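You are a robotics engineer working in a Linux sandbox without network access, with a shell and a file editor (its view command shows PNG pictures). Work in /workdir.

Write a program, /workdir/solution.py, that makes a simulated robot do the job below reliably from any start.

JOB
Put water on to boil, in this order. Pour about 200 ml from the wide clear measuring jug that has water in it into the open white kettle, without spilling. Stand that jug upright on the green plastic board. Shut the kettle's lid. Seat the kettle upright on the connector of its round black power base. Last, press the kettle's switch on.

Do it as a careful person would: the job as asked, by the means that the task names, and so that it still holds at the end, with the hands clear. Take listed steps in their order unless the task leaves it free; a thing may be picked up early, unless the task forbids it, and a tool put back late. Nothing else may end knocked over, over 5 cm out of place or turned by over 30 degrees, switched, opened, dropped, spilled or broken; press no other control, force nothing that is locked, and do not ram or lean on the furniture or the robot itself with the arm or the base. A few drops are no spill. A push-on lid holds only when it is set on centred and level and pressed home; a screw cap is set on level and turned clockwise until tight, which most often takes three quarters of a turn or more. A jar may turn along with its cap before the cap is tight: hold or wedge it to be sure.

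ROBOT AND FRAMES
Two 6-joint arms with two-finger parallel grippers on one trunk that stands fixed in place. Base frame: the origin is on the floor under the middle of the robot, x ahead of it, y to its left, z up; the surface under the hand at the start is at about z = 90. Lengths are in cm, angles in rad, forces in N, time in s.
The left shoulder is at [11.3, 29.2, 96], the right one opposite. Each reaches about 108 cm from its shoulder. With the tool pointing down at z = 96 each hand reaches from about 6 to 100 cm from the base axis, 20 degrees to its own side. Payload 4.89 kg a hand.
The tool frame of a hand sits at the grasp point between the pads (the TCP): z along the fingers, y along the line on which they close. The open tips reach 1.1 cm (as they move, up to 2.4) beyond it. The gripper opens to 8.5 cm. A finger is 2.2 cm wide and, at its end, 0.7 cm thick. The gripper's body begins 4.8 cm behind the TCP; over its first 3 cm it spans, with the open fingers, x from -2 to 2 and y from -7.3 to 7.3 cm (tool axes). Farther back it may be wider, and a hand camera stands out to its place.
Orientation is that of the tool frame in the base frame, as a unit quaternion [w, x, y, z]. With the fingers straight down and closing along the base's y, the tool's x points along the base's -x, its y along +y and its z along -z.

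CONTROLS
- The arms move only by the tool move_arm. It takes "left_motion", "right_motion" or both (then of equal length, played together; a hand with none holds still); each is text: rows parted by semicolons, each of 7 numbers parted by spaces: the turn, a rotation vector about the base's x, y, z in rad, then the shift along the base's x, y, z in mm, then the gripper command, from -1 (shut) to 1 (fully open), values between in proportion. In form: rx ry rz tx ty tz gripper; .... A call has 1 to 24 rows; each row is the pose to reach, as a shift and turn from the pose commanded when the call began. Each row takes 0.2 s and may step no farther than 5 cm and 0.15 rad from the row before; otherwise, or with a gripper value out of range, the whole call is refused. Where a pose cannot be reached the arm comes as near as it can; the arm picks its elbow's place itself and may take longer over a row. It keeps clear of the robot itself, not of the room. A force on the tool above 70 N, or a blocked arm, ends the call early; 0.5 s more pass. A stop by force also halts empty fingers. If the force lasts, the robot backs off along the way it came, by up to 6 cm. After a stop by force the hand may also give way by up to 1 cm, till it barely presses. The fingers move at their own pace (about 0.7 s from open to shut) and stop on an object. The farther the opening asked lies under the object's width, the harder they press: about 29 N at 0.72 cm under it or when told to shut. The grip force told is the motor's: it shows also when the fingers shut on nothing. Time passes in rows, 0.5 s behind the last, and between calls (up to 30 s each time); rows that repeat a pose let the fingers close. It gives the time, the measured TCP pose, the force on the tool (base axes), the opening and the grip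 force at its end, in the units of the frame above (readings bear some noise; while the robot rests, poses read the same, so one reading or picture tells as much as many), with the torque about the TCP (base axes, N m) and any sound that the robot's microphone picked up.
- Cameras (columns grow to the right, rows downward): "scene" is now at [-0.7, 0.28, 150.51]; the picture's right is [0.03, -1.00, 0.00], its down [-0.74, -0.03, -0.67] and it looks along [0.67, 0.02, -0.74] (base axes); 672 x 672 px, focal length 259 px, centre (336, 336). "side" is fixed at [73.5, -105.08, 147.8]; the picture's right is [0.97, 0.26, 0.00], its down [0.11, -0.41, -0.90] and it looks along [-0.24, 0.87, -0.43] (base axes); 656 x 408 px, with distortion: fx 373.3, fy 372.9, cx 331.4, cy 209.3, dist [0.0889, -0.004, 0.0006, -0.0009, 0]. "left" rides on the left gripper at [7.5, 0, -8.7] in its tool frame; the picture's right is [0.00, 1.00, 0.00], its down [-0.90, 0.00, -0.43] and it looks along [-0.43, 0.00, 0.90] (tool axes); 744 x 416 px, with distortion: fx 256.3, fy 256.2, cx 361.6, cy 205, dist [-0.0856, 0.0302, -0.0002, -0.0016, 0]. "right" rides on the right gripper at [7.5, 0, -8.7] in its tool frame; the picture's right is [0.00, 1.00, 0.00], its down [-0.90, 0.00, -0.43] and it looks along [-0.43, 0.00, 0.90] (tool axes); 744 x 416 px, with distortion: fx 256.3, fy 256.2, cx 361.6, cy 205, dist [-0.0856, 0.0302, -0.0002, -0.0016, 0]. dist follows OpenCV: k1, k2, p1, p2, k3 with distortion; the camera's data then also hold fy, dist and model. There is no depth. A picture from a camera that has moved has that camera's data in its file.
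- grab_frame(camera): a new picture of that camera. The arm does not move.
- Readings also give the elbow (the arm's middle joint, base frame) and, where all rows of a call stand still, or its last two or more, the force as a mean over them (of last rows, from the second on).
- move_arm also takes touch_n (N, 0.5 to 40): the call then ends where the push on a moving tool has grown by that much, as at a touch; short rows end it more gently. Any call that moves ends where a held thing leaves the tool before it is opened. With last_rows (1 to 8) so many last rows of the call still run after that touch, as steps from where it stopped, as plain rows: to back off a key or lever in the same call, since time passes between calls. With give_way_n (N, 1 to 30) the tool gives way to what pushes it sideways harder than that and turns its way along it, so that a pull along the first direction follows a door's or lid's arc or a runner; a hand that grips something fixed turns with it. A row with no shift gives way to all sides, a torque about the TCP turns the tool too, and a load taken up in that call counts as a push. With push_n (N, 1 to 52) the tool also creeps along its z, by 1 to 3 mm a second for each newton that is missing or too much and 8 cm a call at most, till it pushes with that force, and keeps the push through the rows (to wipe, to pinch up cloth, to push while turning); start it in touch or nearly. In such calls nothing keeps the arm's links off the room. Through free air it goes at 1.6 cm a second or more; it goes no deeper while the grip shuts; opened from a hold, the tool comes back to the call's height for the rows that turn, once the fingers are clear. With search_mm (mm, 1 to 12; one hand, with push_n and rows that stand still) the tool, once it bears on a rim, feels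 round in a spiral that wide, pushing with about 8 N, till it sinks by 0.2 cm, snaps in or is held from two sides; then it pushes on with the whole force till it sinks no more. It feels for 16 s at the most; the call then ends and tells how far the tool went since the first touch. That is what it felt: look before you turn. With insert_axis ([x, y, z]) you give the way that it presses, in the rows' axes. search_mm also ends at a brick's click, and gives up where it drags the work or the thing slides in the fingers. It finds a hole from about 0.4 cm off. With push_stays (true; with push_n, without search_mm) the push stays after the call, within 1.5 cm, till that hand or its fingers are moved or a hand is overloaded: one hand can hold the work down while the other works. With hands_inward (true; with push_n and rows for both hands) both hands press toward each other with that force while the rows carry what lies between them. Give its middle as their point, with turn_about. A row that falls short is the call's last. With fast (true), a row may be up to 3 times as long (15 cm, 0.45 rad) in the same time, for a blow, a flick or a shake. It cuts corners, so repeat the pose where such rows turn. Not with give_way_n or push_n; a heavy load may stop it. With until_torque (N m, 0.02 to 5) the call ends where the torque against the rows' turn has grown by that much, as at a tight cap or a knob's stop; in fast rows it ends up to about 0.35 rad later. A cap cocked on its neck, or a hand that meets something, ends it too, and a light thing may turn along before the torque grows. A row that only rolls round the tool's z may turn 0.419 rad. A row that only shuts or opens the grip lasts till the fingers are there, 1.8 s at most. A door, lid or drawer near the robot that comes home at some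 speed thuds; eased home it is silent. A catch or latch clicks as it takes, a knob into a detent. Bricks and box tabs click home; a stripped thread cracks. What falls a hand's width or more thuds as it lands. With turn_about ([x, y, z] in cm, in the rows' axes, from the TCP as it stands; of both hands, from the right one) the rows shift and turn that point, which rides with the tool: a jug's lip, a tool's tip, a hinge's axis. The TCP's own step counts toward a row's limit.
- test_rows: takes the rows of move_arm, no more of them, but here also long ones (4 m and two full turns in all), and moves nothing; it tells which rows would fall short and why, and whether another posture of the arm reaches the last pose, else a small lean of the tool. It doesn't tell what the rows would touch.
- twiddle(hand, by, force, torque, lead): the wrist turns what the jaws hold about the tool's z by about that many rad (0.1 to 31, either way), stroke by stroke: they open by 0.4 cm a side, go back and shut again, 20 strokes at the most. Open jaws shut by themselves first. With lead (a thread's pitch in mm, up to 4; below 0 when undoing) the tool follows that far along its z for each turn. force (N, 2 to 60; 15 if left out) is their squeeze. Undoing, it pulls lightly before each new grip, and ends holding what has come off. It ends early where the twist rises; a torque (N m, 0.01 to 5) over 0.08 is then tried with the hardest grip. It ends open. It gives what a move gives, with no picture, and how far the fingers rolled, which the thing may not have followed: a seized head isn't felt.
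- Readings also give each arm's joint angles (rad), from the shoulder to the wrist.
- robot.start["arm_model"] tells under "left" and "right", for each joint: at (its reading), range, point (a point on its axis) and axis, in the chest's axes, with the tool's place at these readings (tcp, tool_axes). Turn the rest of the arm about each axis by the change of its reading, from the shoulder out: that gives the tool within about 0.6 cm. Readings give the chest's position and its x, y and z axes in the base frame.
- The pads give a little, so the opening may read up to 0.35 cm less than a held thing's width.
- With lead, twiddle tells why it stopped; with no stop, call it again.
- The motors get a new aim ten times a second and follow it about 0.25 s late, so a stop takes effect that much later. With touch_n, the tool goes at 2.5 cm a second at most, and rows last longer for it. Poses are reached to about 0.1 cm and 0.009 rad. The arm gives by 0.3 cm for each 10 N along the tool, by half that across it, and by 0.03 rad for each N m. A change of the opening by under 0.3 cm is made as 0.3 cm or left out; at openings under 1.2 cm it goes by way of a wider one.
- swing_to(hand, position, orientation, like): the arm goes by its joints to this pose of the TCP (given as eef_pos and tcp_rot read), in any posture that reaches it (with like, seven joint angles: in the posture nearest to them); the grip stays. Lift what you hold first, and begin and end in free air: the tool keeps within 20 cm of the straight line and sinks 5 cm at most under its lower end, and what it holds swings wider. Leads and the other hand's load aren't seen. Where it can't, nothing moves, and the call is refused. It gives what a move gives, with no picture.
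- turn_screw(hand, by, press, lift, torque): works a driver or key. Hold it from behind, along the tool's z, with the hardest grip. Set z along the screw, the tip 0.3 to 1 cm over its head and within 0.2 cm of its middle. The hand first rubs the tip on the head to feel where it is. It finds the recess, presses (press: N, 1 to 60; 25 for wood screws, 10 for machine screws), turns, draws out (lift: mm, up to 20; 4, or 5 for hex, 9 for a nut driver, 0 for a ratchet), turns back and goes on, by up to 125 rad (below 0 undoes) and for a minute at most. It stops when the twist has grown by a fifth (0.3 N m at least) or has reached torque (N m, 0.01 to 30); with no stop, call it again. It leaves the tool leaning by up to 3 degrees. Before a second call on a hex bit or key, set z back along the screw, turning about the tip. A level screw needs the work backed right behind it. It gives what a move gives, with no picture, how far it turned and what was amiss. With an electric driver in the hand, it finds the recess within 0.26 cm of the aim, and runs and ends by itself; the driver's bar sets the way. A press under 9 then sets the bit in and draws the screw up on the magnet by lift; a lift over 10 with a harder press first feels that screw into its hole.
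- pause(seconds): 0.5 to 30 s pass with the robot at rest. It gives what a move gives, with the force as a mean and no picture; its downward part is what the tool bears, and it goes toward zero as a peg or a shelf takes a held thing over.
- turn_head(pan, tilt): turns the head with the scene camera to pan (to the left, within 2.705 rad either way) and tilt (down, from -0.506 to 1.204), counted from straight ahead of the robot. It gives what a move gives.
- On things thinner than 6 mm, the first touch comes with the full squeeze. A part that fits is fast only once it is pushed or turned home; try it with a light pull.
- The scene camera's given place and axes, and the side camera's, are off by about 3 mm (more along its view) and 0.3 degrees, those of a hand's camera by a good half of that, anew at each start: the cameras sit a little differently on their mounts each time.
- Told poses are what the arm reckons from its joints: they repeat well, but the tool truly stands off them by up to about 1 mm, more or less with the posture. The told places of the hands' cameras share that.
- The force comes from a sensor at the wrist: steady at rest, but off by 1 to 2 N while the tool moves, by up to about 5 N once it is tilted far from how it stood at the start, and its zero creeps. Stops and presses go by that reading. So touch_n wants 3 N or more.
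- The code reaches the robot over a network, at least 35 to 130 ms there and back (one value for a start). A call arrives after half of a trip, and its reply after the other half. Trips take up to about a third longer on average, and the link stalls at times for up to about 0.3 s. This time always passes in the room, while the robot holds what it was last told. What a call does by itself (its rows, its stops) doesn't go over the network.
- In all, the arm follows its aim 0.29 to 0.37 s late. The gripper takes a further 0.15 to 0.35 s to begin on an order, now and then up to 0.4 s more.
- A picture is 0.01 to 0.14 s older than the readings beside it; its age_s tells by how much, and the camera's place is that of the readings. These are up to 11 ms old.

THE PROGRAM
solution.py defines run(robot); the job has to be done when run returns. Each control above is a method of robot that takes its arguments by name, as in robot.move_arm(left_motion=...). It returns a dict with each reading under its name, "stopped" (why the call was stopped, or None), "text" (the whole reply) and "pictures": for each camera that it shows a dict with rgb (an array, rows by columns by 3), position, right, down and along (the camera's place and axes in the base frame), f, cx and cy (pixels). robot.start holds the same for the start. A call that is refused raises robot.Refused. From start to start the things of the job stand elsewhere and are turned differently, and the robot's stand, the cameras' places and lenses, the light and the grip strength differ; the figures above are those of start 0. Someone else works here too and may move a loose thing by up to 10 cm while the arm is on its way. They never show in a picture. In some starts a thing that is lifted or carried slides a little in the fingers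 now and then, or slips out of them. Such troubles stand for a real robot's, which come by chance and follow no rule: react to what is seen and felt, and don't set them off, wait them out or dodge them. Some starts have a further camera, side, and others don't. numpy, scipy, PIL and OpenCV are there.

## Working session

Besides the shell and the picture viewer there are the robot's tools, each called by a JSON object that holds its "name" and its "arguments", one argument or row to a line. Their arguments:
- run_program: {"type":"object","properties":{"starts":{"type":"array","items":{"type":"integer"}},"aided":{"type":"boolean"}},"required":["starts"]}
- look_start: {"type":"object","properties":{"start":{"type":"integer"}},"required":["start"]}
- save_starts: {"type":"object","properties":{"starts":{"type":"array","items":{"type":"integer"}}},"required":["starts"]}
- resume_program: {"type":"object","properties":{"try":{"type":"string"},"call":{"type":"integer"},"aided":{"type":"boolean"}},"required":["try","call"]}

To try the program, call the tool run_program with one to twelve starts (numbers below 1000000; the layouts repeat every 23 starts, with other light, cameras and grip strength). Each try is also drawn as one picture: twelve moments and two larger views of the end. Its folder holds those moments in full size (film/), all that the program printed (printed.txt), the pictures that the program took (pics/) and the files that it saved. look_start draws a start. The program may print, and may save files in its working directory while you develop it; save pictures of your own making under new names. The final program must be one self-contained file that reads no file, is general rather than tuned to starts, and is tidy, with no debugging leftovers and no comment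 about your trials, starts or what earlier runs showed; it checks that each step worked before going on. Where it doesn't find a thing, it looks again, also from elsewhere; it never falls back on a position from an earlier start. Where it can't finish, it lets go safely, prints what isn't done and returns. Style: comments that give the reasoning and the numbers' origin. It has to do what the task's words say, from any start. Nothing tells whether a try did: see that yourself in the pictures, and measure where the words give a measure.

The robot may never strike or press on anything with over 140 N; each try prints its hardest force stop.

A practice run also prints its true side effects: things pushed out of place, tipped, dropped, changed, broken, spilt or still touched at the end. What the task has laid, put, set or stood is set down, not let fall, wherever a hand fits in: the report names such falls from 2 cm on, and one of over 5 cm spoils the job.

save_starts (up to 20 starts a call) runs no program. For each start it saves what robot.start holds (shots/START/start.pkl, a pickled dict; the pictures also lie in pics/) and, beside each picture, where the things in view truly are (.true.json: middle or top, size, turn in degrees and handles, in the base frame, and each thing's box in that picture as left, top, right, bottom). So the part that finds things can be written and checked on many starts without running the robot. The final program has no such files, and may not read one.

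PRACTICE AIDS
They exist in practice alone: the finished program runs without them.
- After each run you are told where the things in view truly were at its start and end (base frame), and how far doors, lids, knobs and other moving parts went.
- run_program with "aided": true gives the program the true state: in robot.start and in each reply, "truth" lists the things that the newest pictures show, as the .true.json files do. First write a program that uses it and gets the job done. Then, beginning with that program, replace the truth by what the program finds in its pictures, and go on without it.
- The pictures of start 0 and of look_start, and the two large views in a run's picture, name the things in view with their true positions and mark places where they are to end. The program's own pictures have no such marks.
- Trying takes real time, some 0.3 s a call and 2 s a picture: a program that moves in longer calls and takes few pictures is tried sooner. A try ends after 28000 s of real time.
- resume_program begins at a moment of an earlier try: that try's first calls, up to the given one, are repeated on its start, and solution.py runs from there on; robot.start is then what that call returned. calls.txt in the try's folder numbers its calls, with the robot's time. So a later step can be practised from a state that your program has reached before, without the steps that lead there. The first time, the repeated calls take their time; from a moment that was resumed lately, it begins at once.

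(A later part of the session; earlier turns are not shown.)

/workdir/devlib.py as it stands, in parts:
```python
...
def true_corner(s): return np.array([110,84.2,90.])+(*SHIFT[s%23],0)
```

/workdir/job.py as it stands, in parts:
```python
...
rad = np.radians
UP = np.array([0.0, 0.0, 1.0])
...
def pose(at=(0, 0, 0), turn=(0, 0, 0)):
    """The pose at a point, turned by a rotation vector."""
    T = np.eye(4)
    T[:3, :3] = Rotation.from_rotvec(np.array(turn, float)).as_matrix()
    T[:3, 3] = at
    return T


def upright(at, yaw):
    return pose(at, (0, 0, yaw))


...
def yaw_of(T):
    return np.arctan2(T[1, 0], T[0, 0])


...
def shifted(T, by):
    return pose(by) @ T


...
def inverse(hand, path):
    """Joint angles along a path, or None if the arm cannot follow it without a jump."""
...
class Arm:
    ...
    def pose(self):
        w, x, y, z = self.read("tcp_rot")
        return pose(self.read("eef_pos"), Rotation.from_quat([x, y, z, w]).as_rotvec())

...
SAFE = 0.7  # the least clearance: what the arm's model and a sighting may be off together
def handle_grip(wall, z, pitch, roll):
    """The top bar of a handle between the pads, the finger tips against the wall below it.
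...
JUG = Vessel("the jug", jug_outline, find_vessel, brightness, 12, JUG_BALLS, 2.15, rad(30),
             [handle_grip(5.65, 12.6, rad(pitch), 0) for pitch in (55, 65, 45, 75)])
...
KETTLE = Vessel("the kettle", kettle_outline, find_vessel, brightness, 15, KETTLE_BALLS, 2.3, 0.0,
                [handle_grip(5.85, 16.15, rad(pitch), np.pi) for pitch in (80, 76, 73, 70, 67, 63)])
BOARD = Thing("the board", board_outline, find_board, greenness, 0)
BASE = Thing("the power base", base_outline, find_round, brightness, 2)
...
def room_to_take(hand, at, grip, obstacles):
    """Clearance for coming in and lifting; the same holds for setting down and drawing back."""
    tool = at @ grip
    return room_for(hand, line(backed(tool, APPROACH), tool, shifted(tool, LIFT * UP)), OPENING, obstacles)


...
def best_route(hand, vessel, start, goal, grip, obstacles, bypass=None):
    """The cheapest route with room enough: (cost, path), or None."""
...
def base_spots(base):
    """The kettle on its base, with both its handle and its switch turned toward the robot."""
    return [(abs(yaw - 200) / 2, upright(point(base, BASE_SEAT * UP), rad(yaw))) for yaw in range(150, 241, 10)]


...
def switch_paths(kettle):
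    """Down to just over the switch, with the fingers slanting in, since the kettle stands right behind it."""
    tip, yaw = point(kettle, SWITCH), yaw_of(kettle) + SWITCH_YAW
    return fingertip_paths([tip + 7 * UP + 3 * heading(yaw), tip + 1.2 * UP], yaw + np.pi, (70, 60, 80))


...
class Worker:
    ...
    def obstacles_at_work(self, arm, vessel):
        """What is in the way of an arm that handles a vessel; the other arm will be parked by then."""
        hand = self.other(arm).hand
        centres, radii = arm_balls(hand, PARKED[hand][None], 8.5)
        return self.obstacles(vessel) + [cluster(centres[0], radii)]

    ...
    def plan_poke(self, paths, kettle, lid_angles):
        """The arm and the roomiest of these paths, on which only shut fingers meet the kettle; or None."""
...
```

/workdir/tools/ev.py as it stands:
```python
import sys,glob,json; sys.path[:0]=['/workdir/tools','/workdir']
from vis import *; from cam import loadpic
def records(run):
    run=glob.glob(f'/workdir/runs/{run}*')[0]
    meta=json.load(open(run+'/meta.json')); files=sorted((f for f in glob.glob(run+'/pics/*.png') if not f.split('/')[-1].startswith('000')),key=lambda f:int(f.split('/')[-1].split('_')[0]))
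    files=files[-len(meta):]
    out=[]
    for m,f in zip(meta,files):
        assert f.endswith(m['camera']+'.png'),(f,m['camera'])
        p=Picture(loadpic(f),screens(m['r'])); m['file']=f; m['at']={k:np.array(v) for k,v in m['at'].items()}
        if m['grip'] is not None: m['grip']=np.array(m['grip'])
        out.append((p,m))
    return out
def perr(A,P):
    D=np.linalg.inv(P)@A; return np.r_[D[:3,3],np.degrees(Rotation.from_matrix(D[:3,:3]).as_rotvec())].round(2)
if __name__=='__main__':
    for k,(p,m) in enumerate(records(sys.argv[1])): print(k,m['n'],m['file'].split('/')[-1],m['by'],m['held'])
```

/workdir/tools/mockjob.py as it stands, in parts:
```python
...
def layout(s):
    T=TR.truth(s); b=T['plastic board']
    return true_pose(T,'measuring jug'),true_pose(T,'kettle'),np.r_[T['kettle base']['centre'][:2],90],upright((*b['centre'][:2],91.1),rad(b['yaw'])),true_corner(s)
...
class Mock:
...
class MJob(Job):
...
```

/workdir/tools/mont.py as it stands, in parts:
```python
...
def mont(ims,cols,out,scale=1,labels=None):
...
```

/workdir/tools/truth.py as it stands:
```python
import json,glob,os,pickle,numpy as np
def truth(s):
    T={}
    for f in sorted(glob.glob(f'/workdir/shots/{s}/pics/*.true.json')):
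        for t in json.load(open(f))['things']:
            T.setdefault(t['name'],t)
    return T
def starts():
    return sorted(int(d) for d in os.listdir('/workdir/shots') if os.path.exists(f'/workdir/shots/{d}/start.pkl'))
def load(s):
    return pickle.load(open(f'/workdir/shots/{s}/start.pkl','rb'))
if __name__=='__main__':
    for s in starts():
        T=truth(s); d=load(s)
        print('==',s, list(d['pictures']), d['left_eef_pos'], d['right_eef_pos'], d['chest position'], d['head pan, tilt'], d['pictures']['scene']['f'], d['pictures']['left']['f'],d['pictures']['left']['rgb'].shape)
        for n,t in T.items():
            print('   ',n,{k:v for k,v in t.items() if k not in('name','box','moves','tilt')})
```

```bash
cd /workdir; cat runs/016_start13/printed.txt | cut -c1-190 | head -75
```

```text
[0] t=0.0 ===== survey
[0] t=0.0   spot kettle survey/locate 3 [42.7 20.2 90. ] y-98 t0.0 err [0.22 0.04 0.  ] [0.  0.  0.4] ev 85
[0] t=0.0   spot jug survey/locate 3 [49.3 -5.4 90. ] y2 t0.0 err [ 0.28 -0.13  0.05] [0.  0.  0.3] ev 34
[0] t=0.0   spot board survey/locate 3 [ 49.  -36.2  91.1] y90 t0.0 err [ 0.15 -0.23] ev 112
[2] t=33.1 ===== pour
[5] t=37.1   spot jug look_closely/locate 2 [48.8 -5.1 90. ] y2 t0.0 err [-0.2   0.09  0.05] [0.  0.  0.1] ev 33
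[5] t=37.1 take left the jug 65 cam 1.0
[8] t=48.6   spot jug take/locate 1 [49.1 -5.6 90. ] y2 t0.0 err [-0.01 -0.38  0.05] [0.  0.  0.5] ev 19
[14] t=60.9   hold [49.3 -5.8 93.2] y2 t0.9 err [ 0.21 -0.22  0.25] [ 0.7 -0.3  0.7] grip [ 7.5  12.38] 64.5 2.12
[17] t=68.8   hold [49.2 -5.8 95.6] y2 t29.7 err [ 0.18 -0.29  0.2 ] [-0.1 -0.2  0.4] grip [ 7.5 12.4] 64.5 2.12
[20] t=74.2   hold [49.2 -5.8 96.1] y1 t36.7 err [ 0.15 -0.24  0.2 ] [ 0.8 -0.1  0. ] grip [ 7.49 12.41] 64.4 2.12
[20] t=74.2 water 264.0
[22] t=79.0   hold [ 57.    0.8 106.7] y11 t31.0 err [ 0.31 -0.37  0.24] [-0.2 -0.6 -0.3] grip [ 7.49 12.38] 64.1 2.12
[23] t=79.0   spot kettle carry/watch 2 [42.7 20.4 90. ] y-101 t0.0 err [0.1  0.06 0.  ] [ 0.   0.  -2.3] ev 35
[25] t=85.5   hold [ 66.4  17.  106.9] y24 t29.7 err [ 0.16 -0.35  0.25] [-0.5 -0.3 -0.8] grip [ 7.49 12.4 ] 64.3 2.12
[26] t=85.5   spot kettle carry/watch 2 [43.2 20.6 90. ] y-99 t0.0 err [-0.23  0.52  0.  ] [ 0.   0.  -0.2] ev 31
[28] t=92.3   hold [ 59.3  33.2 106.6] y38 t30.0 err [ 0.15 -0.38  0.28] [-0.3 -0.3 -1. ] grip [ 7.52 12.37] 64.2 2.12
[29] t=92.3   spot kettle carry/watch 2 [43.2 20.6 90. ] y-99 t0.0 err [-0.23  0.52  0.  ] [ 0.   0.  -0.1] ev 32
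[32] t=99.4   hold [ 56.5  30.9 111.9] y38 t54.0 err [ 0.18 -0.49  0.25] [-1.1 -0.2 -0.8] grip [ 7.51 12.4 ] 64.3 2.12
[32] t=99.4   spot kettle tip_out/watch 2 [43.2 20.6 90. ] y-98 t0.0 err [-0.23  0.52  0.  ] [0.  0.  0.2] ev 31
[34] t=108.8   hold [ 56.5  31.  113.1] y38 t60.9 err [ 0.16 -0.6   0.27] [-1.9 -0.3 -1.1] grip [ 7.5  12.41] 64.3 2.12
[36] t=114.7   hold [ 56.5  31.  114.1] y38 t67.6 err [ 0.1  -0.67  0.21] [-1.9  0.1 -0.7] grip [ 7.5  12.46] 64.6 2.12
[38] t=120.8   hold [ 56.4  30.8 115.4] y38 t74.6 err [ 0.17 -0.57  0.23] [-1.5 -0.1 -0.3] grip [ 7.49 12.48] 64.6 2.12
[40] t=127.0   hold [ 56.4  30.8 115.4] y38 t74.5 err [ 0.22 -0.91  0.25] [-4.3 -0.6 -1.1] grip [ 7.48 12.49] 64.7 2.12
[44] t=136.0   hold [ 59.4  33.3 106.6] y38 t30.1 err [ 0.21 -0.36  0.28] [-0.2 -0.1 -0.6] grip [ 7.49 12.42] 64.5 2.12
[47] t=141.4   hold [ 59.3  33.2 107.1] y38 t36.7 err [ 0.2  -0.39  0.32] [-0.8 -0.3 -1.1] grip [ 7.5  12.42] 64.5 2.12
[47] t=141.4 water 68.0
Poured about 196 of 264 ml.
[47] t=141.4 ===== stand_jug_on_board
[47] t=141.4 set down on None [46.45 40.2  90.  ] 30 route 20 z 107.0
[49] t=148.5   hold [ 51.1  36.1 106.9] y35 t29.9 err [ 0.05 -0.39  0.28] [-0.8  0.3 -1.2] grip [ 7.49 12.46] 64.8 2.12
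[51] t=151.6   hold [46.6 39.7 97.8] y31 t30.2 err [ 0.17 -0.39  0.29] [-0.1 -0.4 -0.6] grip [ 7.48 12.41] 64.4 2.12
[53] t=155.0   hold [46.5 40.2 93. ] y30 t0.3 err [ 0.14 -0.42  0.31] [-0.3 -0.1 -0.8] grip [ 7.5  12.42] 64.6 2.12
   [55] t=160.5 stopped in row 13 (left hand): the force on the tool changed by as muc [] [52.71, 44.32, 102.69] [0.3, 0.0, -1.5]
[58] t=164.7   spot jug set_down/locate 1 [46.4 40.  90. ] y31 t0.0 err [-0.01 -0.47  0.05] [0.  0.  0.7] ev 20
[61] t=168.2   spot jug look_closely/locate 2 [46.6 40.2 90. ] y31 t0.0 err [ 0.22 -0.39  0.05] [0.  0.  0.4] ev 46
[61] t=168.2 take left the jug 55 cam 1.0
[64] t=174.6   spot jug take/locate 1 [46.2 40.  90. ] y31 t0.0 err [-0.2  -0.38  0.05] [0.  0.  0.3] ev 24
[70] t=187.2   hold [46.3 39.7 93.2] y31 t0.4 err [ 0.07 -0.38  0.29] [0.2 0.3 0.9] grip [ 7.84 12.45] 55.6 2.16
[70] t=187.2 set down on the board [ 48.96 -28.23  91.1 ] 165 route 53 z 107.0
[72] t=191.9   hold [49.8 39.2 98.8] y20 t29.8 err [ 0.07 -0.27  0.31] [0.2 0.3 0.2] grip [ 7.8  12.45] 55.4 2.16
[73] t=191.9   spot board carry/watch 2 [ 49.1 -36.   91.1] y90 t0.0 err [0.33 0.03] ev 42
[75] t=199.1   hold [ 64.1  31.  107. ] y-31 t30.3 err [ 0.12 -0.25  0.28] [0.3 0.6 0.2] grip [ 7.78 12.47] 55.4 2.16
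[76] t=199.1   spot board carry/watch 2 [ 49.1 -36.   91.1] y90 t0.0 err [ 0.31 -0.03] ev 44
[78] t=206.9   hold [ 64.7  10.1 106.8] y-83 t32.7 err [ 0.13 -0.21  0.3 ] [ 0.   0.1 -0.6] grip [ 7.94 12.67] 52.7 2.16
[79] t=206.9   spot board carry/watch 2 [ 49.1 -36.   91.1] y90 t0.0 err [0.32 0.02] ev 44
[81] t=214.7   hold [ 52.2  -2.5 106.7] y-127 t30.2 err [-0.05 -0.26  0.36] [-0.2  0.9 -0.2] grip [ 7.96 12.64] 52.6 2.16
[82] t=214.7   spot board carry/watch 2 [ 48.7 -35.9  91.1] y90 t0.0 err [-0.07  0.08] ev 38
[84] t=223.4   hold [ 49.8 -21.7  99.1] y-177 t30.0 err [-0.03 -0.32  0.34] [-1.   0.5 -0.7] grip [ 8.03 12.62] 52.7 2.16
[85] t=223.4   spot board carry/watch 2 [ 49.  -35.7  91.1] y90 t0.0 err [0.17 0.31] ev 58
[87] t=231.6   hold [ 48.4 -28.1  93.3] y165 t3.9 err [-0.04 -0.25  0.24] [ 0.2 -0.7 -0.3] grip [ 8.37 12.86] 48.6 2.16
Going on from a new look: the jug has slid in the fingers.
[87] t=231.6 set down on the board [ 48.95 -36.23  91.1 ] 150 route 7 z 94.0
[89] t=234.5   hold [ 49.  -36.2  94.1] y149 t0.3 err [-0.03 -0.34  0.25] [-0.3  0.1 -0.3] grip [ 8.38 12.85] 48.5 2.16
[90] t=234.5   spot board carry/watch 2 [ 49.1 -35.7  91.1] y90 t0.0 err [0.31 0.32] ev 43
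   [92] t=243.2 stopped in row 14 (left hand): the force on the tool changed by as muc [] [41.45, -32.3, 104.24] [2.8, 0.0, -3.4]
[95] t=247.6   spot jug set_down/locate 1 [ 49.  -36.3  91.1] y149 t0.0 err [-0.26 -0.31  0.05] [ 0.   0.  -0.4] ev 16
[95] t=247.6 ===== shut_lid
Going on from a new look: the left arm has no free way.
[100] t=258.6   spot kettle look_closely/locate 2 [42.6 20.2 90. ] y-98 t0.0 err [0.27 0.02 0.  ] [0.  0.  0.3] ev 45
[103] t=269.2   spot kettle shut_lid/begin_poke 1 [43.2 20.3 90. ] y-99 t0.0 err [0.07 0.55 0.  ] [ 0.   0.  -0.6] ev 32
   [105] t=278.7 None ['heard: click'] [42.42, 18.4, 120.32] [-0.6, 0.7, 0.7]
[108] t=281.8 ===== seat_kettle
[112] t=287.5   spot power base seat_kettle/locate 2 NONE
[112] t=287.5 NO VIEW right ['seat_kettle', 'locate']
[115] t=294.9   spot power base seat_kettle/locate 2 NONE
[115] t=294.9 NO VIEW right ['seat_kettle', 'locate']
[118] t=299.7   spot power base seat_kettle/locate 2 [98.2 18.2 90. ] y0 t0.0 err [-0.01  0.48] ev 19
[121] t=303.6   spot power base look_closely/locate 2 NONE
[124] t=310.4   spot power base look_closely/locate 2 [98.5 17.4 90. ] y0 t0.0 err [ 0.3  -0.28] ev 12
[127] t=315.9   spot kettle look_closely/locate 2 [43.2 20.5 90. ] y-99 t0.0 err [-0.1   0.49  0.  ] [0. 0. 0.] ev 63
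[127] t=315.9 take left the kettle 63 cam -1.0
[130] t=325.8   spot kettle take/locate 1 [43.2 20.3 90. ] y-100 t0.0 err [0.11 0.54 0.  ] [ 0.   0.  -1.1] ev 41
[136] t=338.6   hold [43.8 20.1 93. ] y-99 t1.0 err [0.04 0.57 0.1 ] [ 1.   0.6 -0.1] grip [ 7.91 16.15] 63.2 2.41
[136] t=338.6 set down on the power base [98.29 18.21 91.6 ] -150 route 31 z 104.0
```

```bash
cd /workdir; export OMP_NUM_THREADS=1; cat tools/mont.py; python tools/ev.py 016_start13 | tail -22; python tools/ev.py 016_start0 | tail -18;  python tools/ev.py 016_start6 | sed -n 28,40p
```

```text
import sys,cv2,numpy as np
def mont(ims,cols,out,scale=1,labels=None):
    ims=[cv2.resize(i,None,fx=scale,fy=scale,interpolation=cv2.INTER_CUBIC if scale>1 else cv2.INTER_AREA) for i in ims]
    h=max(i.shape[0] for i in ims); w=max(i.shape[1] for i in ims)
    rows=(len(ims)+cols-1)//cols
    M=np.zeros((rows*h,cols*w,3),np.uint8)
    for k,i in enumerate(ims):
        r,c=divmod(k,cols); M[r*h:r*h+i.shape[0],c*w:c*w+i.shape[1]]=i
        if labels: cv2.putText(M,str(labels[k]),(c*w+4,r*h+16),0,0.55,(0,0,255),2)
    cv2.imwrite(out,M)
51 115 138_scene.png ['run', 'attempt', 'seat_kettle', 'locate'] None
52 117 140_left.png ['attempt', 'seat_kettle', 'locate', 'look_from'] None
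53 118 141_scene.png ['run', 'attempt', 'seat_kettle', 'locate'] None
54 120 143_left.png ['attempt', 'seat_kettle', 'look_closely', 'look_from'] None
55 121 144_scene.png ['run', 'attempt', 'seat_kettle', 'look_closely'] None
56 123 146_left.png ['seat_kettle', 'look_closely', 'locate', 'look_from'] None
57 124 147_scene.png ['attempt', 'seat_kettle', 'look_closely', 'locate'] None
58 126 149_left.png ['seat_kettle', 'fetch', 'look_closely', 'look_from'] None
59 127 150_scene.png ['attempt', 'seat_kettle', 'fetch', 'look_closely'] None
60 130 153_left.png ['attempt', 'seat_kettle', 'fetch', 'take'] None
61 133 157_left.png ['attempt', 'seat_kettle', 'fetch', 'take'] None
62 136 160_left.png ['seat_kettle', 'fetch', 'take', 'check_hold'] the kettle
63 138 162_left.png ['seat_kettle', 'set_down', 'carry', 'check_hold'] the kettle
64 139 163_scene.png ['attempt', 'seat_kettle', 'set_down', 'carry'] the kettle
65 141 165_left.png ['seat_kettle', 'set_down', 'carry', 'check_hold'] the kettle
66 142 166_scene.png ['attempt', 'seat_kettle', 'set_down', 'carry'] the kettle
67 144 168_left.png ['seat_kettle', 'set_down', 'carry', 'check_hold'] the kettle
68 145 169_scene.png ['attempt', 'seat_kettle', 'set_down', 'carry'] the kettle
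69 147 171_left.png ['seat_kettle', 'set_down', 'carry', 'check_hold'] the kettle
70 148 172_scene.png ['attempt', 'seat_kettle', 'set_down', 'carry'] the kettle
71 153 177_left.png ['run', 'attempt', 'seat_kettle', 'set_down'] None
72 156 180_left.png ['run', 'attempt', 'press_switch', 'begin_poke'] None
35 78 096_scene.png ['run', 'attempt', 'seat_kettle', 'look_closely'] None
36 80 098_left.png ['seat_kettle', 'fetch', 'look_closely', 'look_from'] None
37 81 099_scene.png ['attempt', 'seat_kettle', 'fetch', 'look_closely'] None
38 84 103_left.png ['attempt', 'seat_kettle', 'fetch', 'take'] None
39 87 106_left.png ['attempt', 'seat_kettle', 'fetch', 'take'] None
40 90 110_left.png ['seat_kettle', 'fetch', 'take', 'check_hold'] the kettle
41 92 112_left.png ['seat_kettle', 'set_down', 'carry', 'check_hold'] the kettle
42 93 113_scene.png ['attempt', 'seat_kettle', 'set_down', 'carry'] the kettle
43 95 115_left.png ['seat_kettle', 'set_down', 'carry', 'check_hold'] the kettle
44 96 116_scene.png ['attempt', 'seat_kettle', 'set_down', 'carry'] the kettle
45 98 118_left.png ['seat_kettle', 'set_down', 'carry', 'check_hold'] the kettle
46 100 120_left.png ['seat_kettle', 'set_down', 'carry', 'check_hold'] the kettle
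47 101 121_scene.png ['attempt', 'seat_kettle', 'set_down', 'carry'] the kettle
48 102 122_scene.png ['set_down', 'carry', 'watch', 'look_closely'] the kettle
49 104 125_left.png ['withdraw', 'set_down', 'carry', 'check_hold'] the kettle
50 106 127_left.png ['withdraw', 'set_down', 'carry', 'check_hold'] the kettle
51 108 129_left.png ['withdraw', 'set_down', 'carry', 'check_hold'] the kettle
52 113 135_left.png ['run', 'attempt', 'withdraw', 'set_down'] None
27 58 075_scene.png ['attempt', 'stand_jug_on_board', 'set_down', 'carry'] the jug
28 63 081_left.png ['run', 'attempt', 'stand_jug_on_board', 'set_down'] None
29 65 084_left.png ['attempt', 'shut_lid', 'look_closely', 'look_from'] None
30 66 085_scene.png ['run', 'attempt', 'shut_lid', 'look_closely'] None
31 69 088_left.png ['run', 'attempt', 'shut_lid', 'begin_poke'] None
32 74 094_left.png ['run', 'attempt', 'shut_lid'] None
33 77 098_left.png ['attempt', 'seat_kettle', 'locate', 'look_from'] None
34 78 099_scene.png ['run', 'attempt', 'seat_kettle', 'locate'] None
35 80 101_left.png ['attempt', 'seat_kettle', 'look_closely', 'look_from'] None
36 81 102_scene.png ['run', 'attempt', 'seat_kettle', 'look_closely'] None
37 83 104_left.png ['seat_kettle', 'fetch', 'look_closely', 'look_from'] None
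38 84 105_scene.png ['attempt', 'seat_kettle', 'fetch', 'look_closely'] None
39 87 108_left.png ['attempt', 'seat_kettle', 'fetch', 'take'] None
```

```bash
cd /workdir; cat > tools/pm.py <<'EOF'
"""pm.py run cols scale gamma idx..."""
import sys,glob; sys.path[:0]=['/workdir/tools']
from mont import *
run,cols,scale,gamma=sys.argv[1],int(sys.argv[2]),float(sys.argv[3]),float(sys.argv[4])
ims=[];lab=[]
for a in sys.argv[5:]:
    r,n=a.split(':') if ':' in a else (run,a)
    f=glob.glob(f'/workdir/runs/{r}*/pics/{int(n):03d}_*.png')[0]
    im=cv2.imread(f); ims.append((255*(im/255)**gamma).astype(np.uint8)); lab.append(a)
mont(ims,cols,'/workdir/viz/m1.png',scale,lab)
EOF
python tools/pm.py 016_start13 2 1 0.7 140 143 146 165 168 171 177 180
```

```text
(no output)
```

View /workdir/viz/m1.png

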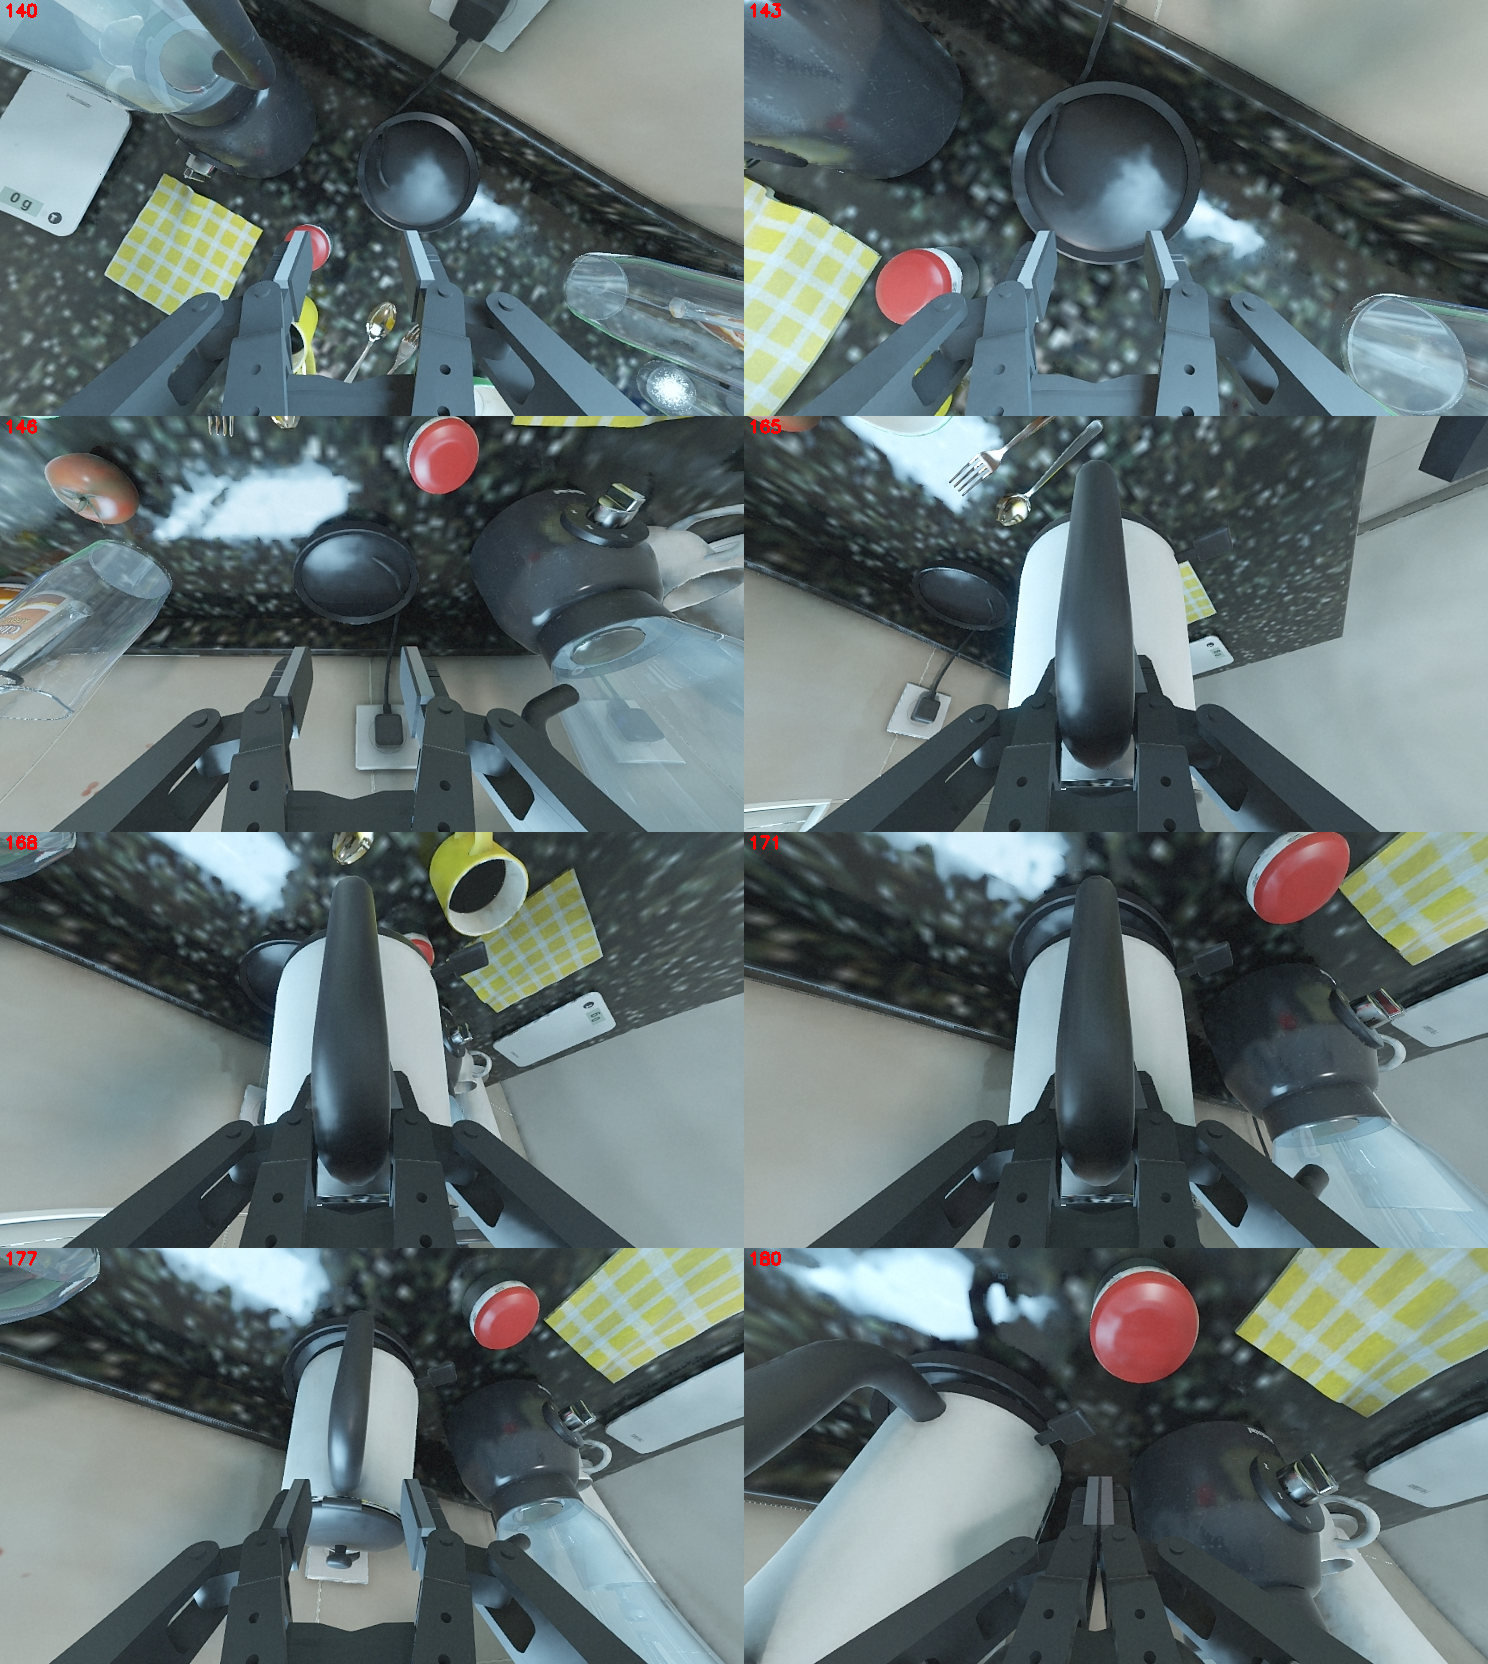

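```bash
cd /workdir; export OMP_NUM_THREADS=1; cat > /tmp/t1.py <<'EOF'
import sys; sys.path[:0]=['/workdir/tools','/workdir']
from mockjob import *
d=TR.load(0); print([(j['range']) for j in d['arm_model']['left']['joints']] if 'joints' in d['arm_model']['left'] else d['arm_model']['left'])
for s in (14,18,28,6):
    l=layout(s); m=Mock(s); j=m.job=MJob(m); j.log=[]; j.corner=l[4]
    j.at={JUG:upright(l[3][:3,3],0),KETTLE:l[1],BASE:pose(l[2]),BOARD:l[3]}; j.lid_angle=0
    print(s,l[1][:3,3],np.degrees(yaw_of(l[1])),l[2],l[4])
    for arm in (j.left,j.right):
        ob=j.obstacles_at_work(arm,KETTLE)
        for roll in (np.pi,0):
            o=[]
            for p in (85,80,76,73,70,67,63,58):
                g=handle_grip(5.85,16.15,rad(p),roll); q=inverse(arm.hand,l[1]@g)
                o.append(f'{p}:{room_to_take(arm.hand,l[1],g,ob):.1f}'+('' if q is None else f'({q[0,5]:.1f})'))
            print('  ',arm.hand,round(roll),*o)
    ob=j.obstacles_at_work(j.left,KETTLE)
    for p in (82,80,76,73,70,67,63,58,54):
        g=handle_grip(5.85,16.15,rad(p),np.pi); print('   base',p,[round(float(room_to_take('left',at,g,ob)),1) for _,at in base_spots(j.at[BASE])])
EOF
python /tmp/t1.py
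```

```text
{'at': [-0.3913, -0.3564, 0.0, 1.42175, 1.06552, 1.57132, -0.39148], 'range': [[-2.96706, 2.96706], [-1.65806, 1.95477], [0.0, 0.0], [0.03491, 2.86234], [-1.15192, 4.76475], [-2.96706, 2.96706], [-3.05433, 3.05433]], 'point': [[6.0, 42.0, 0.0], [11.26, 29.24, 0.0], [11.26, 29.24, 0.0], [-7.44, 35.7, 39.83], [24.27, 48.78, 58.81], [29.11, 37.04, 58.81], [38.35, 40.86, 48.81]], 'axis': [[0.0, 0.0, -1.0], [-0.3814, 0.9244, 0.0], [0.0, 0.0, 0.0], [-0.3814, 0.9244, 0.0], [0.3814, -0.9244, 0.0], [0.9244, 0.3814, 0.0002], [0.0001, -0.0006, 1.0]], 'slides': [False, False, False, False, False, False, False], 'tcp': [38.35, 40.87, 34.61], 'tool_axes': [[-1.0, 0.0001, 0.0001], [0.0001, 1.0, 0.0006], [-0.0001, 0.0006, -1.0]]}
14 [49.31 22.76 90.  ] -4.864514437760531 [103.3  17.6  90. ] [115.   84.2  90. ]
   left 3 85:-99.0 80:-99.0 76:-99.0 73:-99.0 70:-99.0 67:-99.0 63:-99.0 58:-99.0
   left 0 85:7.7(0.0) 80:7.7(0.0) 76:7.7(0.0) 73:7.7(0.0) 70:7.7(0.0) 67:7.7(0.0) 63:7.1(0.0) 58:5.5(0.0)
   right 3 85:-99.0(-2.3) 80:-99.0 76:-99.0 73:-99.0 70:-99.0 67:-99.0 63:-99.0 58:-99.0
   right 0 85:-99.0(0.8) 80:-99.0 76:-99.0 73:-99.0 70:-99.0 67:-99.0 63:-99.0 58:-99.0
   base 82 [-99.0, -99.0, -99.0, -99.0, -99.0, -99.0, -99.0, -99.0, -99.0, -99.0]
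   base 80 [-99.0, -99.0, -99.0, -99.0, -99.0, -99.0, -99.0, -99.0, -99.0, -99.0]
   base 76 [-99.0, -99.0, -99.0, -99.0, -99.0, -99.0, -99.0, -99.0, -99.0, -99.0]
   base 73 [-99.0, -99.0, -99.0, -99.0, -99.0, -99.0, -99.0, -99.0, -99.0, -99.0]
   base 70 [-99.0, -99.0, -99.0, -99.0, -99.0, -99.0, -99.0, -99.0, -99.0, -99.0]
   base 67 [-3.4, -3.3, -1.1, 2.4, -99.0, -99.0, -99.0, -99.0, -99.0, -99.0]
   base 63 [-2.5, -1.1, 0.4, 3.5, 4.6, -99.0, -99.0, -99.0, -99.0, -99.0]
   base 58 [-2.5, -0.2, 2.0, 4.2, 6.1, 6.4, -99.0, -99.0, -99.0, -99.0]
   base 54 [-2.3, -0.2, 2.0, 4.4, 6.7, 7.1, -99.0, -99.0, -99.0, -99.0]
18 [42.2 22.4 90. ] 0.0 [95.5  3.7 90. ] [110.   79.2  90. ]
   left 3 85:-99.0 80:-99.0 76:-99.0 73:-99.0 70:-99.0 67:-99.0 63:-99.0 58:-99.0
   left 0 85:7.7(0.1) 80:7.7(0.1) 76:7.7(0.1) 73:7.7(0.1) 70:7.7(0.1) 67:7.7(0.1) 63:7.7(0.1) 58:6.5(0.1)
   right 3 85:7.7(-2.4) 80:-99.0(-2.4) 76:-99.0(-2.4) 73:-99.0(-2.4) 70:-99.0(-2.4) 67:-99.0 63:-99.0 58:-99.0
   right 0 85:7.7(0.8) 80:-99.0(0.8) 76:-99.0(0.7) 73:-99.0(0.7) 70:-99.0(0.7) 67:-99.0 63:-99.0 58:-99.0
   base 82 [-99.0, -99.0, -99.0, -99.0, -99.0, -99.0, -99.0, -99.0, -99.0, -99.0]
   base 80 [-99.0, -99.0, -99.0, -99.0, -99.0, -99.0, -99.0, -99.0, -99.0, -99.0]
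   base 76 [-99.0, -99.0, -99.0, -99.0, -99.0, -99.0, -99.0, -99.0, -99.0, -99.0]
   base 73 [1.0, 2.1, 2.5, -99.0, -99.0, -99.0, -99.0, -99.0, -99.0, -99.0]
   base 70 [1.2, 3.0, 4.3, 4.0, -99.0, -99.0, -99.0, -99.0, -99.0, -99.0]
   base 67 [0.6, 3.9, 5.1, 5.8, 5.1, -99.0, -99.0, -99.0, -99.0, -99.0]
   base 63 [1.1, 4.9, 6.1, 7.5, 7.4, -99.0, -99.0, -99.0, -99.0, -99.0]
   base 58 [2.9, 6.4, 7.4, 7.5, 7.3, 6.3, -99.0, -99.0, -99.0, -99.0]
   base 54 [5.0, 7.4, 7.6, 7.5, 7.1, 6.3, -99.0, -99.0, -99.0, -99.0]
28 [43.99 25.22 90.  ] -35.8926656877456 [98.9 15.8 90. ] [110.   79.2  90. ]
   left 3 85:7.7(2.7) 80:7.6(2.7) 76:7.6(2.7) 73:7.6(2.8) 70:7.6(2.8) 67:7.6(2.8) 63:7.5(2.8) 58:7.5(2.8)
   left 0 85:7.7(-0.4) 80:7.6(-0.4) 76:7.6(-0.4) 73:7.6(-0.4) 70:7.6(-0.4) 67:7.6(-0.4) 63:7.5(-0.3) 58:6.9(-0.3)
   right 3 85:7.7(-1.8) 80:7.5(-1.8) 76:7.4(-1.8) 73:7.3(-1.8) 70:7.3(-1.9) 67:7.2(-1.9) 63:7.1(-1.9) 58:7.0(-2.0)
   right 0 85:7.7(1.4) 80:7.5(1.4) 76:7.4(1.3) 73:7.3(1.3) 70:7.3(1.3) 67:7.2(1.3) 63:7.1(1.2) 58:7.0(1.2)
   base 82 [-99.0, -99.0, -99.0, -99.0, -99.0, -99.0, -99.0, -99.0, -99.0, -99.0]
   base 80 [-99.0, -99.0, -99.0, -99.0, -99.0, -99.0, -99.0, -99.0, -99.0, -99.0]
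   base 76 [-99.0, -99.0, -99.0, -99.0, -99.0, -99.0, -99.0, -99.0, -99.0, -99.0]
   base 73 [-4.7, -4.6, -4.2, -1.1, -99.0, -99.0, -99.0, -99.0, -99.0, -99.0]
   base 70 [-4.8, -4.0, -4.0, -1.1, 0.8, -99.0, -99.0, -99.0, -99.0, -99.0]
   base 67 [-4.8, -3.4, -3.1, -0.7, 1.8, 0.9, -99.0, -99.0, -99.0, -99.0]
   base 63 [-4.7, -3.1, -1.2, 0.8, 2.9, 2.2, -99.0, -99.0, -99.0, -99.0]
   base 58 [-4.6, -3.0, -1.2, 1.0, 3.2, 3.7, 3.9, -99.0, -99.0, -99.0]
   base 54 [-4.8, -3.2, -1.2, 1.2, 3.5, 4.8, 5.1, -99.0, -99.0, -99.0]
6 [49.5  41.33 90.  ] 178.78112476486868 [92.8 11.2 90. ] [110.   89.2  90. ]
   left 3 85:7.7(-0.4) 80:7.7(-0.4) 76:7.6(-0.5) 73:7.0(-0.5) 70:5.4(-0.5) 67:3.6(-0.5) 63:0.9(-0.5) 58:-2.6(-0.6)
   left 0 85:7.7(2.7) 80:7.7(2.7) 76:7.6(2.7) 73:7.0(2.7) 70:5.4(2.7) 67:3.6(2.6) 63:0.9(2.6) 58:-2.6(2.6)
   right 3 85:-99.0 80:-99.0 76:-99.0 73:-99.0 70:-99.0 67:-99.0 63:-99.0 58:-99.0
   right 0 85:-99.0 80:-99.0 76:-99.0 73:-99.0 70:-99.0 67:-99.0 63:-99.0 58:-99.0
   base 82 [-99.0, -99.0, -99.0, -99.0, -99.0, -99.0, -99.0, -99.0, -99.0, -99.0]
   base 80 [1.0, 1.4, 1.5, -99.0, -99.0, -99.0, -99.0, -99.0, -99.0, -99.0]
   base 76 [3.4, 3.9, 4.1, 3.9, 4.0, -99.0, -99.0, -99.0, -99.0, -99.0]
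   base 73 [4.6, 5.8, 5.9, 5.7, 5.7, 4.9, -99.0, -99.0, -99.0, -99.0]
   base 70 [4.1, 7.5, 7.7, 7.5, 6.8, 4.9, -99.0, -99.0, -99.0, -99.0]
   base 67 [4.0, 7.7, 7.7, 7.6, 6.9, 4.9, 3.0, -99.0, -99.0, -99.0]
   base 63 [4.6, 7.6, 7.7, 7.6, 7.2, 5.0, 3.0, -99.0, -99.0, -99.0]
   base 58 [6.1, 7.6, 7.7, 7.6, 7.4, 5.2, 3.0, 0.8, -99.0, -99.0]
   base 54 [7.4, 7.6, 7.7, 7.5, 7.3, 5.4, 3.1, 0.8, -99.0, -99.0]
```

```bash
cd /workdir; export OMP_NUM_THREADS=1; cat > /tmp/t2.py <<'EOF'
import sys; sys.path[:0]=['/workdir/tools','/workdir']
from mockjob import *
for s in (28,0,14,20):
    l=layout(s); m=Mock(s); j=m.job=MJob(m); j.log=[]; j.corner=l[4]
    j.at={JUG:upright(l[3][:3,3],0),KETTLE:l[1],BASE:pose(l[2]),BOARD:l[3]}; j.lid_angle=0
    print(s,l[1][:3,3],np.degrees(yaw_of(l[1])),l[2],l[4])
    ob=j.obstacles_at_work(j.left,KETTLE)
    t=time.time(); print(' poke',[(round(np.degrees(yaw_of(at))),bool(j.plan_poke(switch_paths(at),at,[0.0]))) for _,at in base_spots(j.at[BASE])],time.time()-t)
    for st in (l[1],upright((46,20,90),np.pi)):
      for p in (70,67,63,58):
        g=handle_grip(5.85,16.15,rad(p),np.pi); t=time.time(); o=[]
        for _,at in base_spots(j.at[BASE]):
            r=room_to_take('left',at,g,ob)
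            if r>=SAFE:
                w=best_route('left',KETTLE,shifted(st,3*UP),shifted(at,3*UP),g,ob); o.append((round(np.degrees(yaw_of(at))),round(float(r),1),w and round(w[0])))
        print('   ',p,o,round(time.time()-t,2))
EOF
timeout 500 python /tmp/t2.py
```

```text
28 [43.99 25.22 90.  ] -35.8926656877456 [98.9 15.8 90. ] [110.   79.2  90. ]
 poke [(150, False), (160, False), (170, False), (180, False), (-170, False), (-160, False), (-150, False), (-140, True), (-130, True), (-120, True)] 2.7666420936584473
    70 [(-170, 0.8, 157)] 0.19
    67 [(-170, 1.8, 129), (-160, 0.9, 159)] 0.24
    63 [(180, 0.8, 166), (-170, 2.9, 129), (-160, 2.2, 143)] 0.57
    58 [(180, 1.0, 150), (-170, 3.2, 129), (-160, 3.7, 143), (-150, 3.9, 138)] 0.6
    70 [(-170, 0.8, 136)] 0.21
    67 [(-170, 1.8, 82), (-160, 0.9, 123)] 0.36
    63 [(180, 0.8, 133), (-170, 2.9, 82), (-160, 2.2, 83)] 0.76
    58 [(180, 1.0, 120), (-170, 3.2, 82), (-160, 3.7, 83), (-150, 3.9, 85)] 0.97
0 [48.46 33.99 90.  ] 109.98310652189994 [98.9 17.9 90. ] [110.   84.2  90. ]
 poke [(150, False), (160, False), (170, False), (180, False), (-170, False), (-160, False), (-150, True), (-140, True), (-130, True), (-120, True)] 2.7746570110321045
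    70 [(180, 1.8, 95), (-170, 1.6, 94), (-160, 1.9, 92)] 0.26
    67 [(180, 2.0, 89), (-170, 2.6, 90), (-160, 2.9, 86)] 0.26
    63 [(180, 3.0, 89), (-170, 3.9, 90), (-160, 4.1, 86), (-150, 4.1, 88)] 0.31
    58 [(170, 1.7, 95), (180, 3.8, 89), (-170, 5.3, 90), (-160, 5.6, 86), (-150, 6.5, 88)] 0.39
    70 [(180, 1.8, 73), (-170, 1.6, 79), (-160, 1.9, 77)] 0.52
    67 [(180, 2.0, 72), (-170, 2.6, 70), (-160, 2.9, 72)] 0.24
    63 [(180, 3.0, 72), (-170, 3.9, 70), (-160, 4.1, 72), (-150, 4.1, 73)] 0.32
    58 [(170, 1.7, 81), (180, 3.8, 72), (-170, 5.3, 70), (-160, 5.6, 72), (-150, 6.5, 73)] 0.44
14 [49.31 22.76 90.  ] -4.864514437760531 [103.3  17.6  90. ] [115.   84.2  90. ]
 poke [(150, False), (160, False), (170, False), (180, False), (-170, False), (-160, False), (-150, True), (-140, True), (-130, True), (-120, True)] 2.665875196456909
    70 [] 0.03
    67 [(180, 2.4, None)] 0.07
    63 [(180, 3.5, None), (-170, 4.6, None)] 0.09
    58 [(170, 2.0, None), (180, 4.2, None), (-170, 6.1, None), (-160, 6.4, None)] 0.16
    70 [] 0.03
    67 [(180, 2.4, 72)] 0.13
    63 [(180, 3.5, 72), (-170, 4.6, 74)] 0.18
    58 [(170, 2.0, 86), (180, 4.2, 72), (-170, 6.1, 74), (-160, 6.4, 76)] 0.25
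20 [47.23 39.01 90.  ] 111.34578664908975 [97.6 26.3 90. ] [110.   89.2  90. ]
 poke [(150, False), (160, False), (170, False), (180, False), (-170, False), (-160, False), (-150, False), (-140, True), (-130, True), (-120, True)] 2.950014352798462
    70 [(-170, 1.8, 111), (-160, 3.2, 105), (-150, 2.5, 113)] 0.49
    67 [(-170, 2.6, 111), (-160, 4.2, 105), (-150, 3.7, 113), (-140, 2.1, 113)] 0.58
    63 [(180, 0.8, 159), (-170, 2.9, 111), (-160, 5.0, 105), (-150, 5.0, 113), (-140, 4.0, 113)] 0.86
    58 [(180, 1.1, 152), (-170, 3.3, 111), (-160, 5.4, 105), (-150, 6.5, 113), (-140, 6.6, 113)] 0.92
    70 [(-170, 1.8, 92), (-160, 3.2, 86), (-150, 2.5, 95)] 0.4
    67 [(-170, 2.6, 92), (-160, 4.2, 86), (-150, 3.7, 95), (-140, 2.1, 94)] 0.53
    63 [(180, 0.8, 140), (-170, 2.9, 92), (-160, 5.0, 86), (-150, 5.0, 95), (-140, 4.0, 94)] 1.16
    58 [(180, 1.1, 133), (-170, 3.3, 92), (-160, 5.4, 86), (-150, 6.5, 95), (-140, 6.6, 94)] 1.09
```

```bash
cd /workdir; export OMP_NUM_THREADS=1; cat > /tmp/t3.py <<'EOF'
import sys; sys.path[:0]=['/workdir/tools','/workdir']
from mockjob import *
import glob,json
names=set()
for s in TR.starts():
    T=TR.truth(s); names|=set(T)
    if s<23 or s==28:
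        c=true_corner(s); print(s,'base',(np.array(T['kettle base']['centre'])-c)[:2],[(n,(np.array(t['centre'])-c).round(1).tolist(),t.get('size'),t.get('yaw')) for n,t in T.items() if 'blend' in n])
print(names)
for f in glob.glob('runs/016*/meta.json'):
    m=json.load(open(f))[-1]; c=true_corner(int(f.split('start')[1].split('/')[0])); print(f,np.array(m['corner'])-c,list(m['T']))
EOF
python /tmp/t3.py
```

```text
0 base [-11.1 -66.3] []
1 base [-12.7 -72.4] []
2 base [-11.4 -80. ] []
3 base [-16.4 -78.1] []
4 base [-17.  -75.4] []
6 base [-17.2 -78. ] []
9 base [-12.4 -76.7] []
10 base [-13.5 -69.1] []
11 base [-13.4 -75.7] []
13 base [-12.3 -66.5] []
14 base [-11.7 -66.6] []
15 base [-17.8 -72.8] []
16 base [-15.1 -78.1] []
17 base [-14.5 -76.8] []
18 base [-14.5 -75.5] []
19 base [-14.9 -78.2] []
20 base [-12.4 -62.9] []
21 base [-13.9 -67.8] []
22 base [-13.2 -72.8] []
28 base [-11.1 -63.4] []
{'kettle base', 'porridge bowl', 'kettle lid', 'used side plate', 'plastic board', 'measuring jug', 'kettle switch', 'kettle'}
runs/016_start6/meta.json [-0.62 -0.05  0.  ] ['measuring jug', 'kettle', 'plastic board', 'kettle lid', 'kettle base', 'kettle switch', 'mug of coffee', 'greasy spoon', 'used fork', 'porridge bowl', 'dial', 'tomato', 'kitchen timer', 'used side plate', 'dish cloth', 'blender speed dial', 'blender lid', 'blender jug', 'blender', 'blender drive', 'top drawer', 'used mug', 'furred glass', 'second drawer', 'dish brush', 'kitchen scale tare button', 'kettle base plug', 'kettle base cord', 'water jug']
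runs/016_start13/meta.json [-0.05  0.14  0.  ] ['measuring jug', 'kettle', 'plastic board', 'kettle lid', 'kettle base', 'kettle switch', 'porridge bowl', 'used fork', 'mug of coffee', 'greasy spoon', 'tomato', 'used side plate', 'dial', 'water jug', 'kitchen timer', 'top drawer', 'blender jug', 'blender lid', 'blender speed dial', 'dish cloth', 'kitchen scale tare button', 'blender', 'kitchen scale', 'blender drive', 'milk jug', 'used mug', 'kettle base plug', 'kettle base cord', 'furred glass', 'spray bottle trigger', 'spray bottle']
runs/016_start0/meta.json [-0.2   0.07  0.  ] ['measuring jug', 'kettle', 'plastic board', 'kettle lid', 'kettle base', 'kettle switch', 'mug of coffee', 'greasy spoon', 'used fork', 'porridge bowl', 'dial', 'kitchen timer', 'dish cloth', 'used side plate', 'top drawer', 'used mug', 'kitchen scale tare button', 'blender speed dial', 'kettle base cord', 'kettle base plug', 'blender jug', 'tomato', 'blender lid', 'blender', 'kitchen scale', 'blender drive']
```

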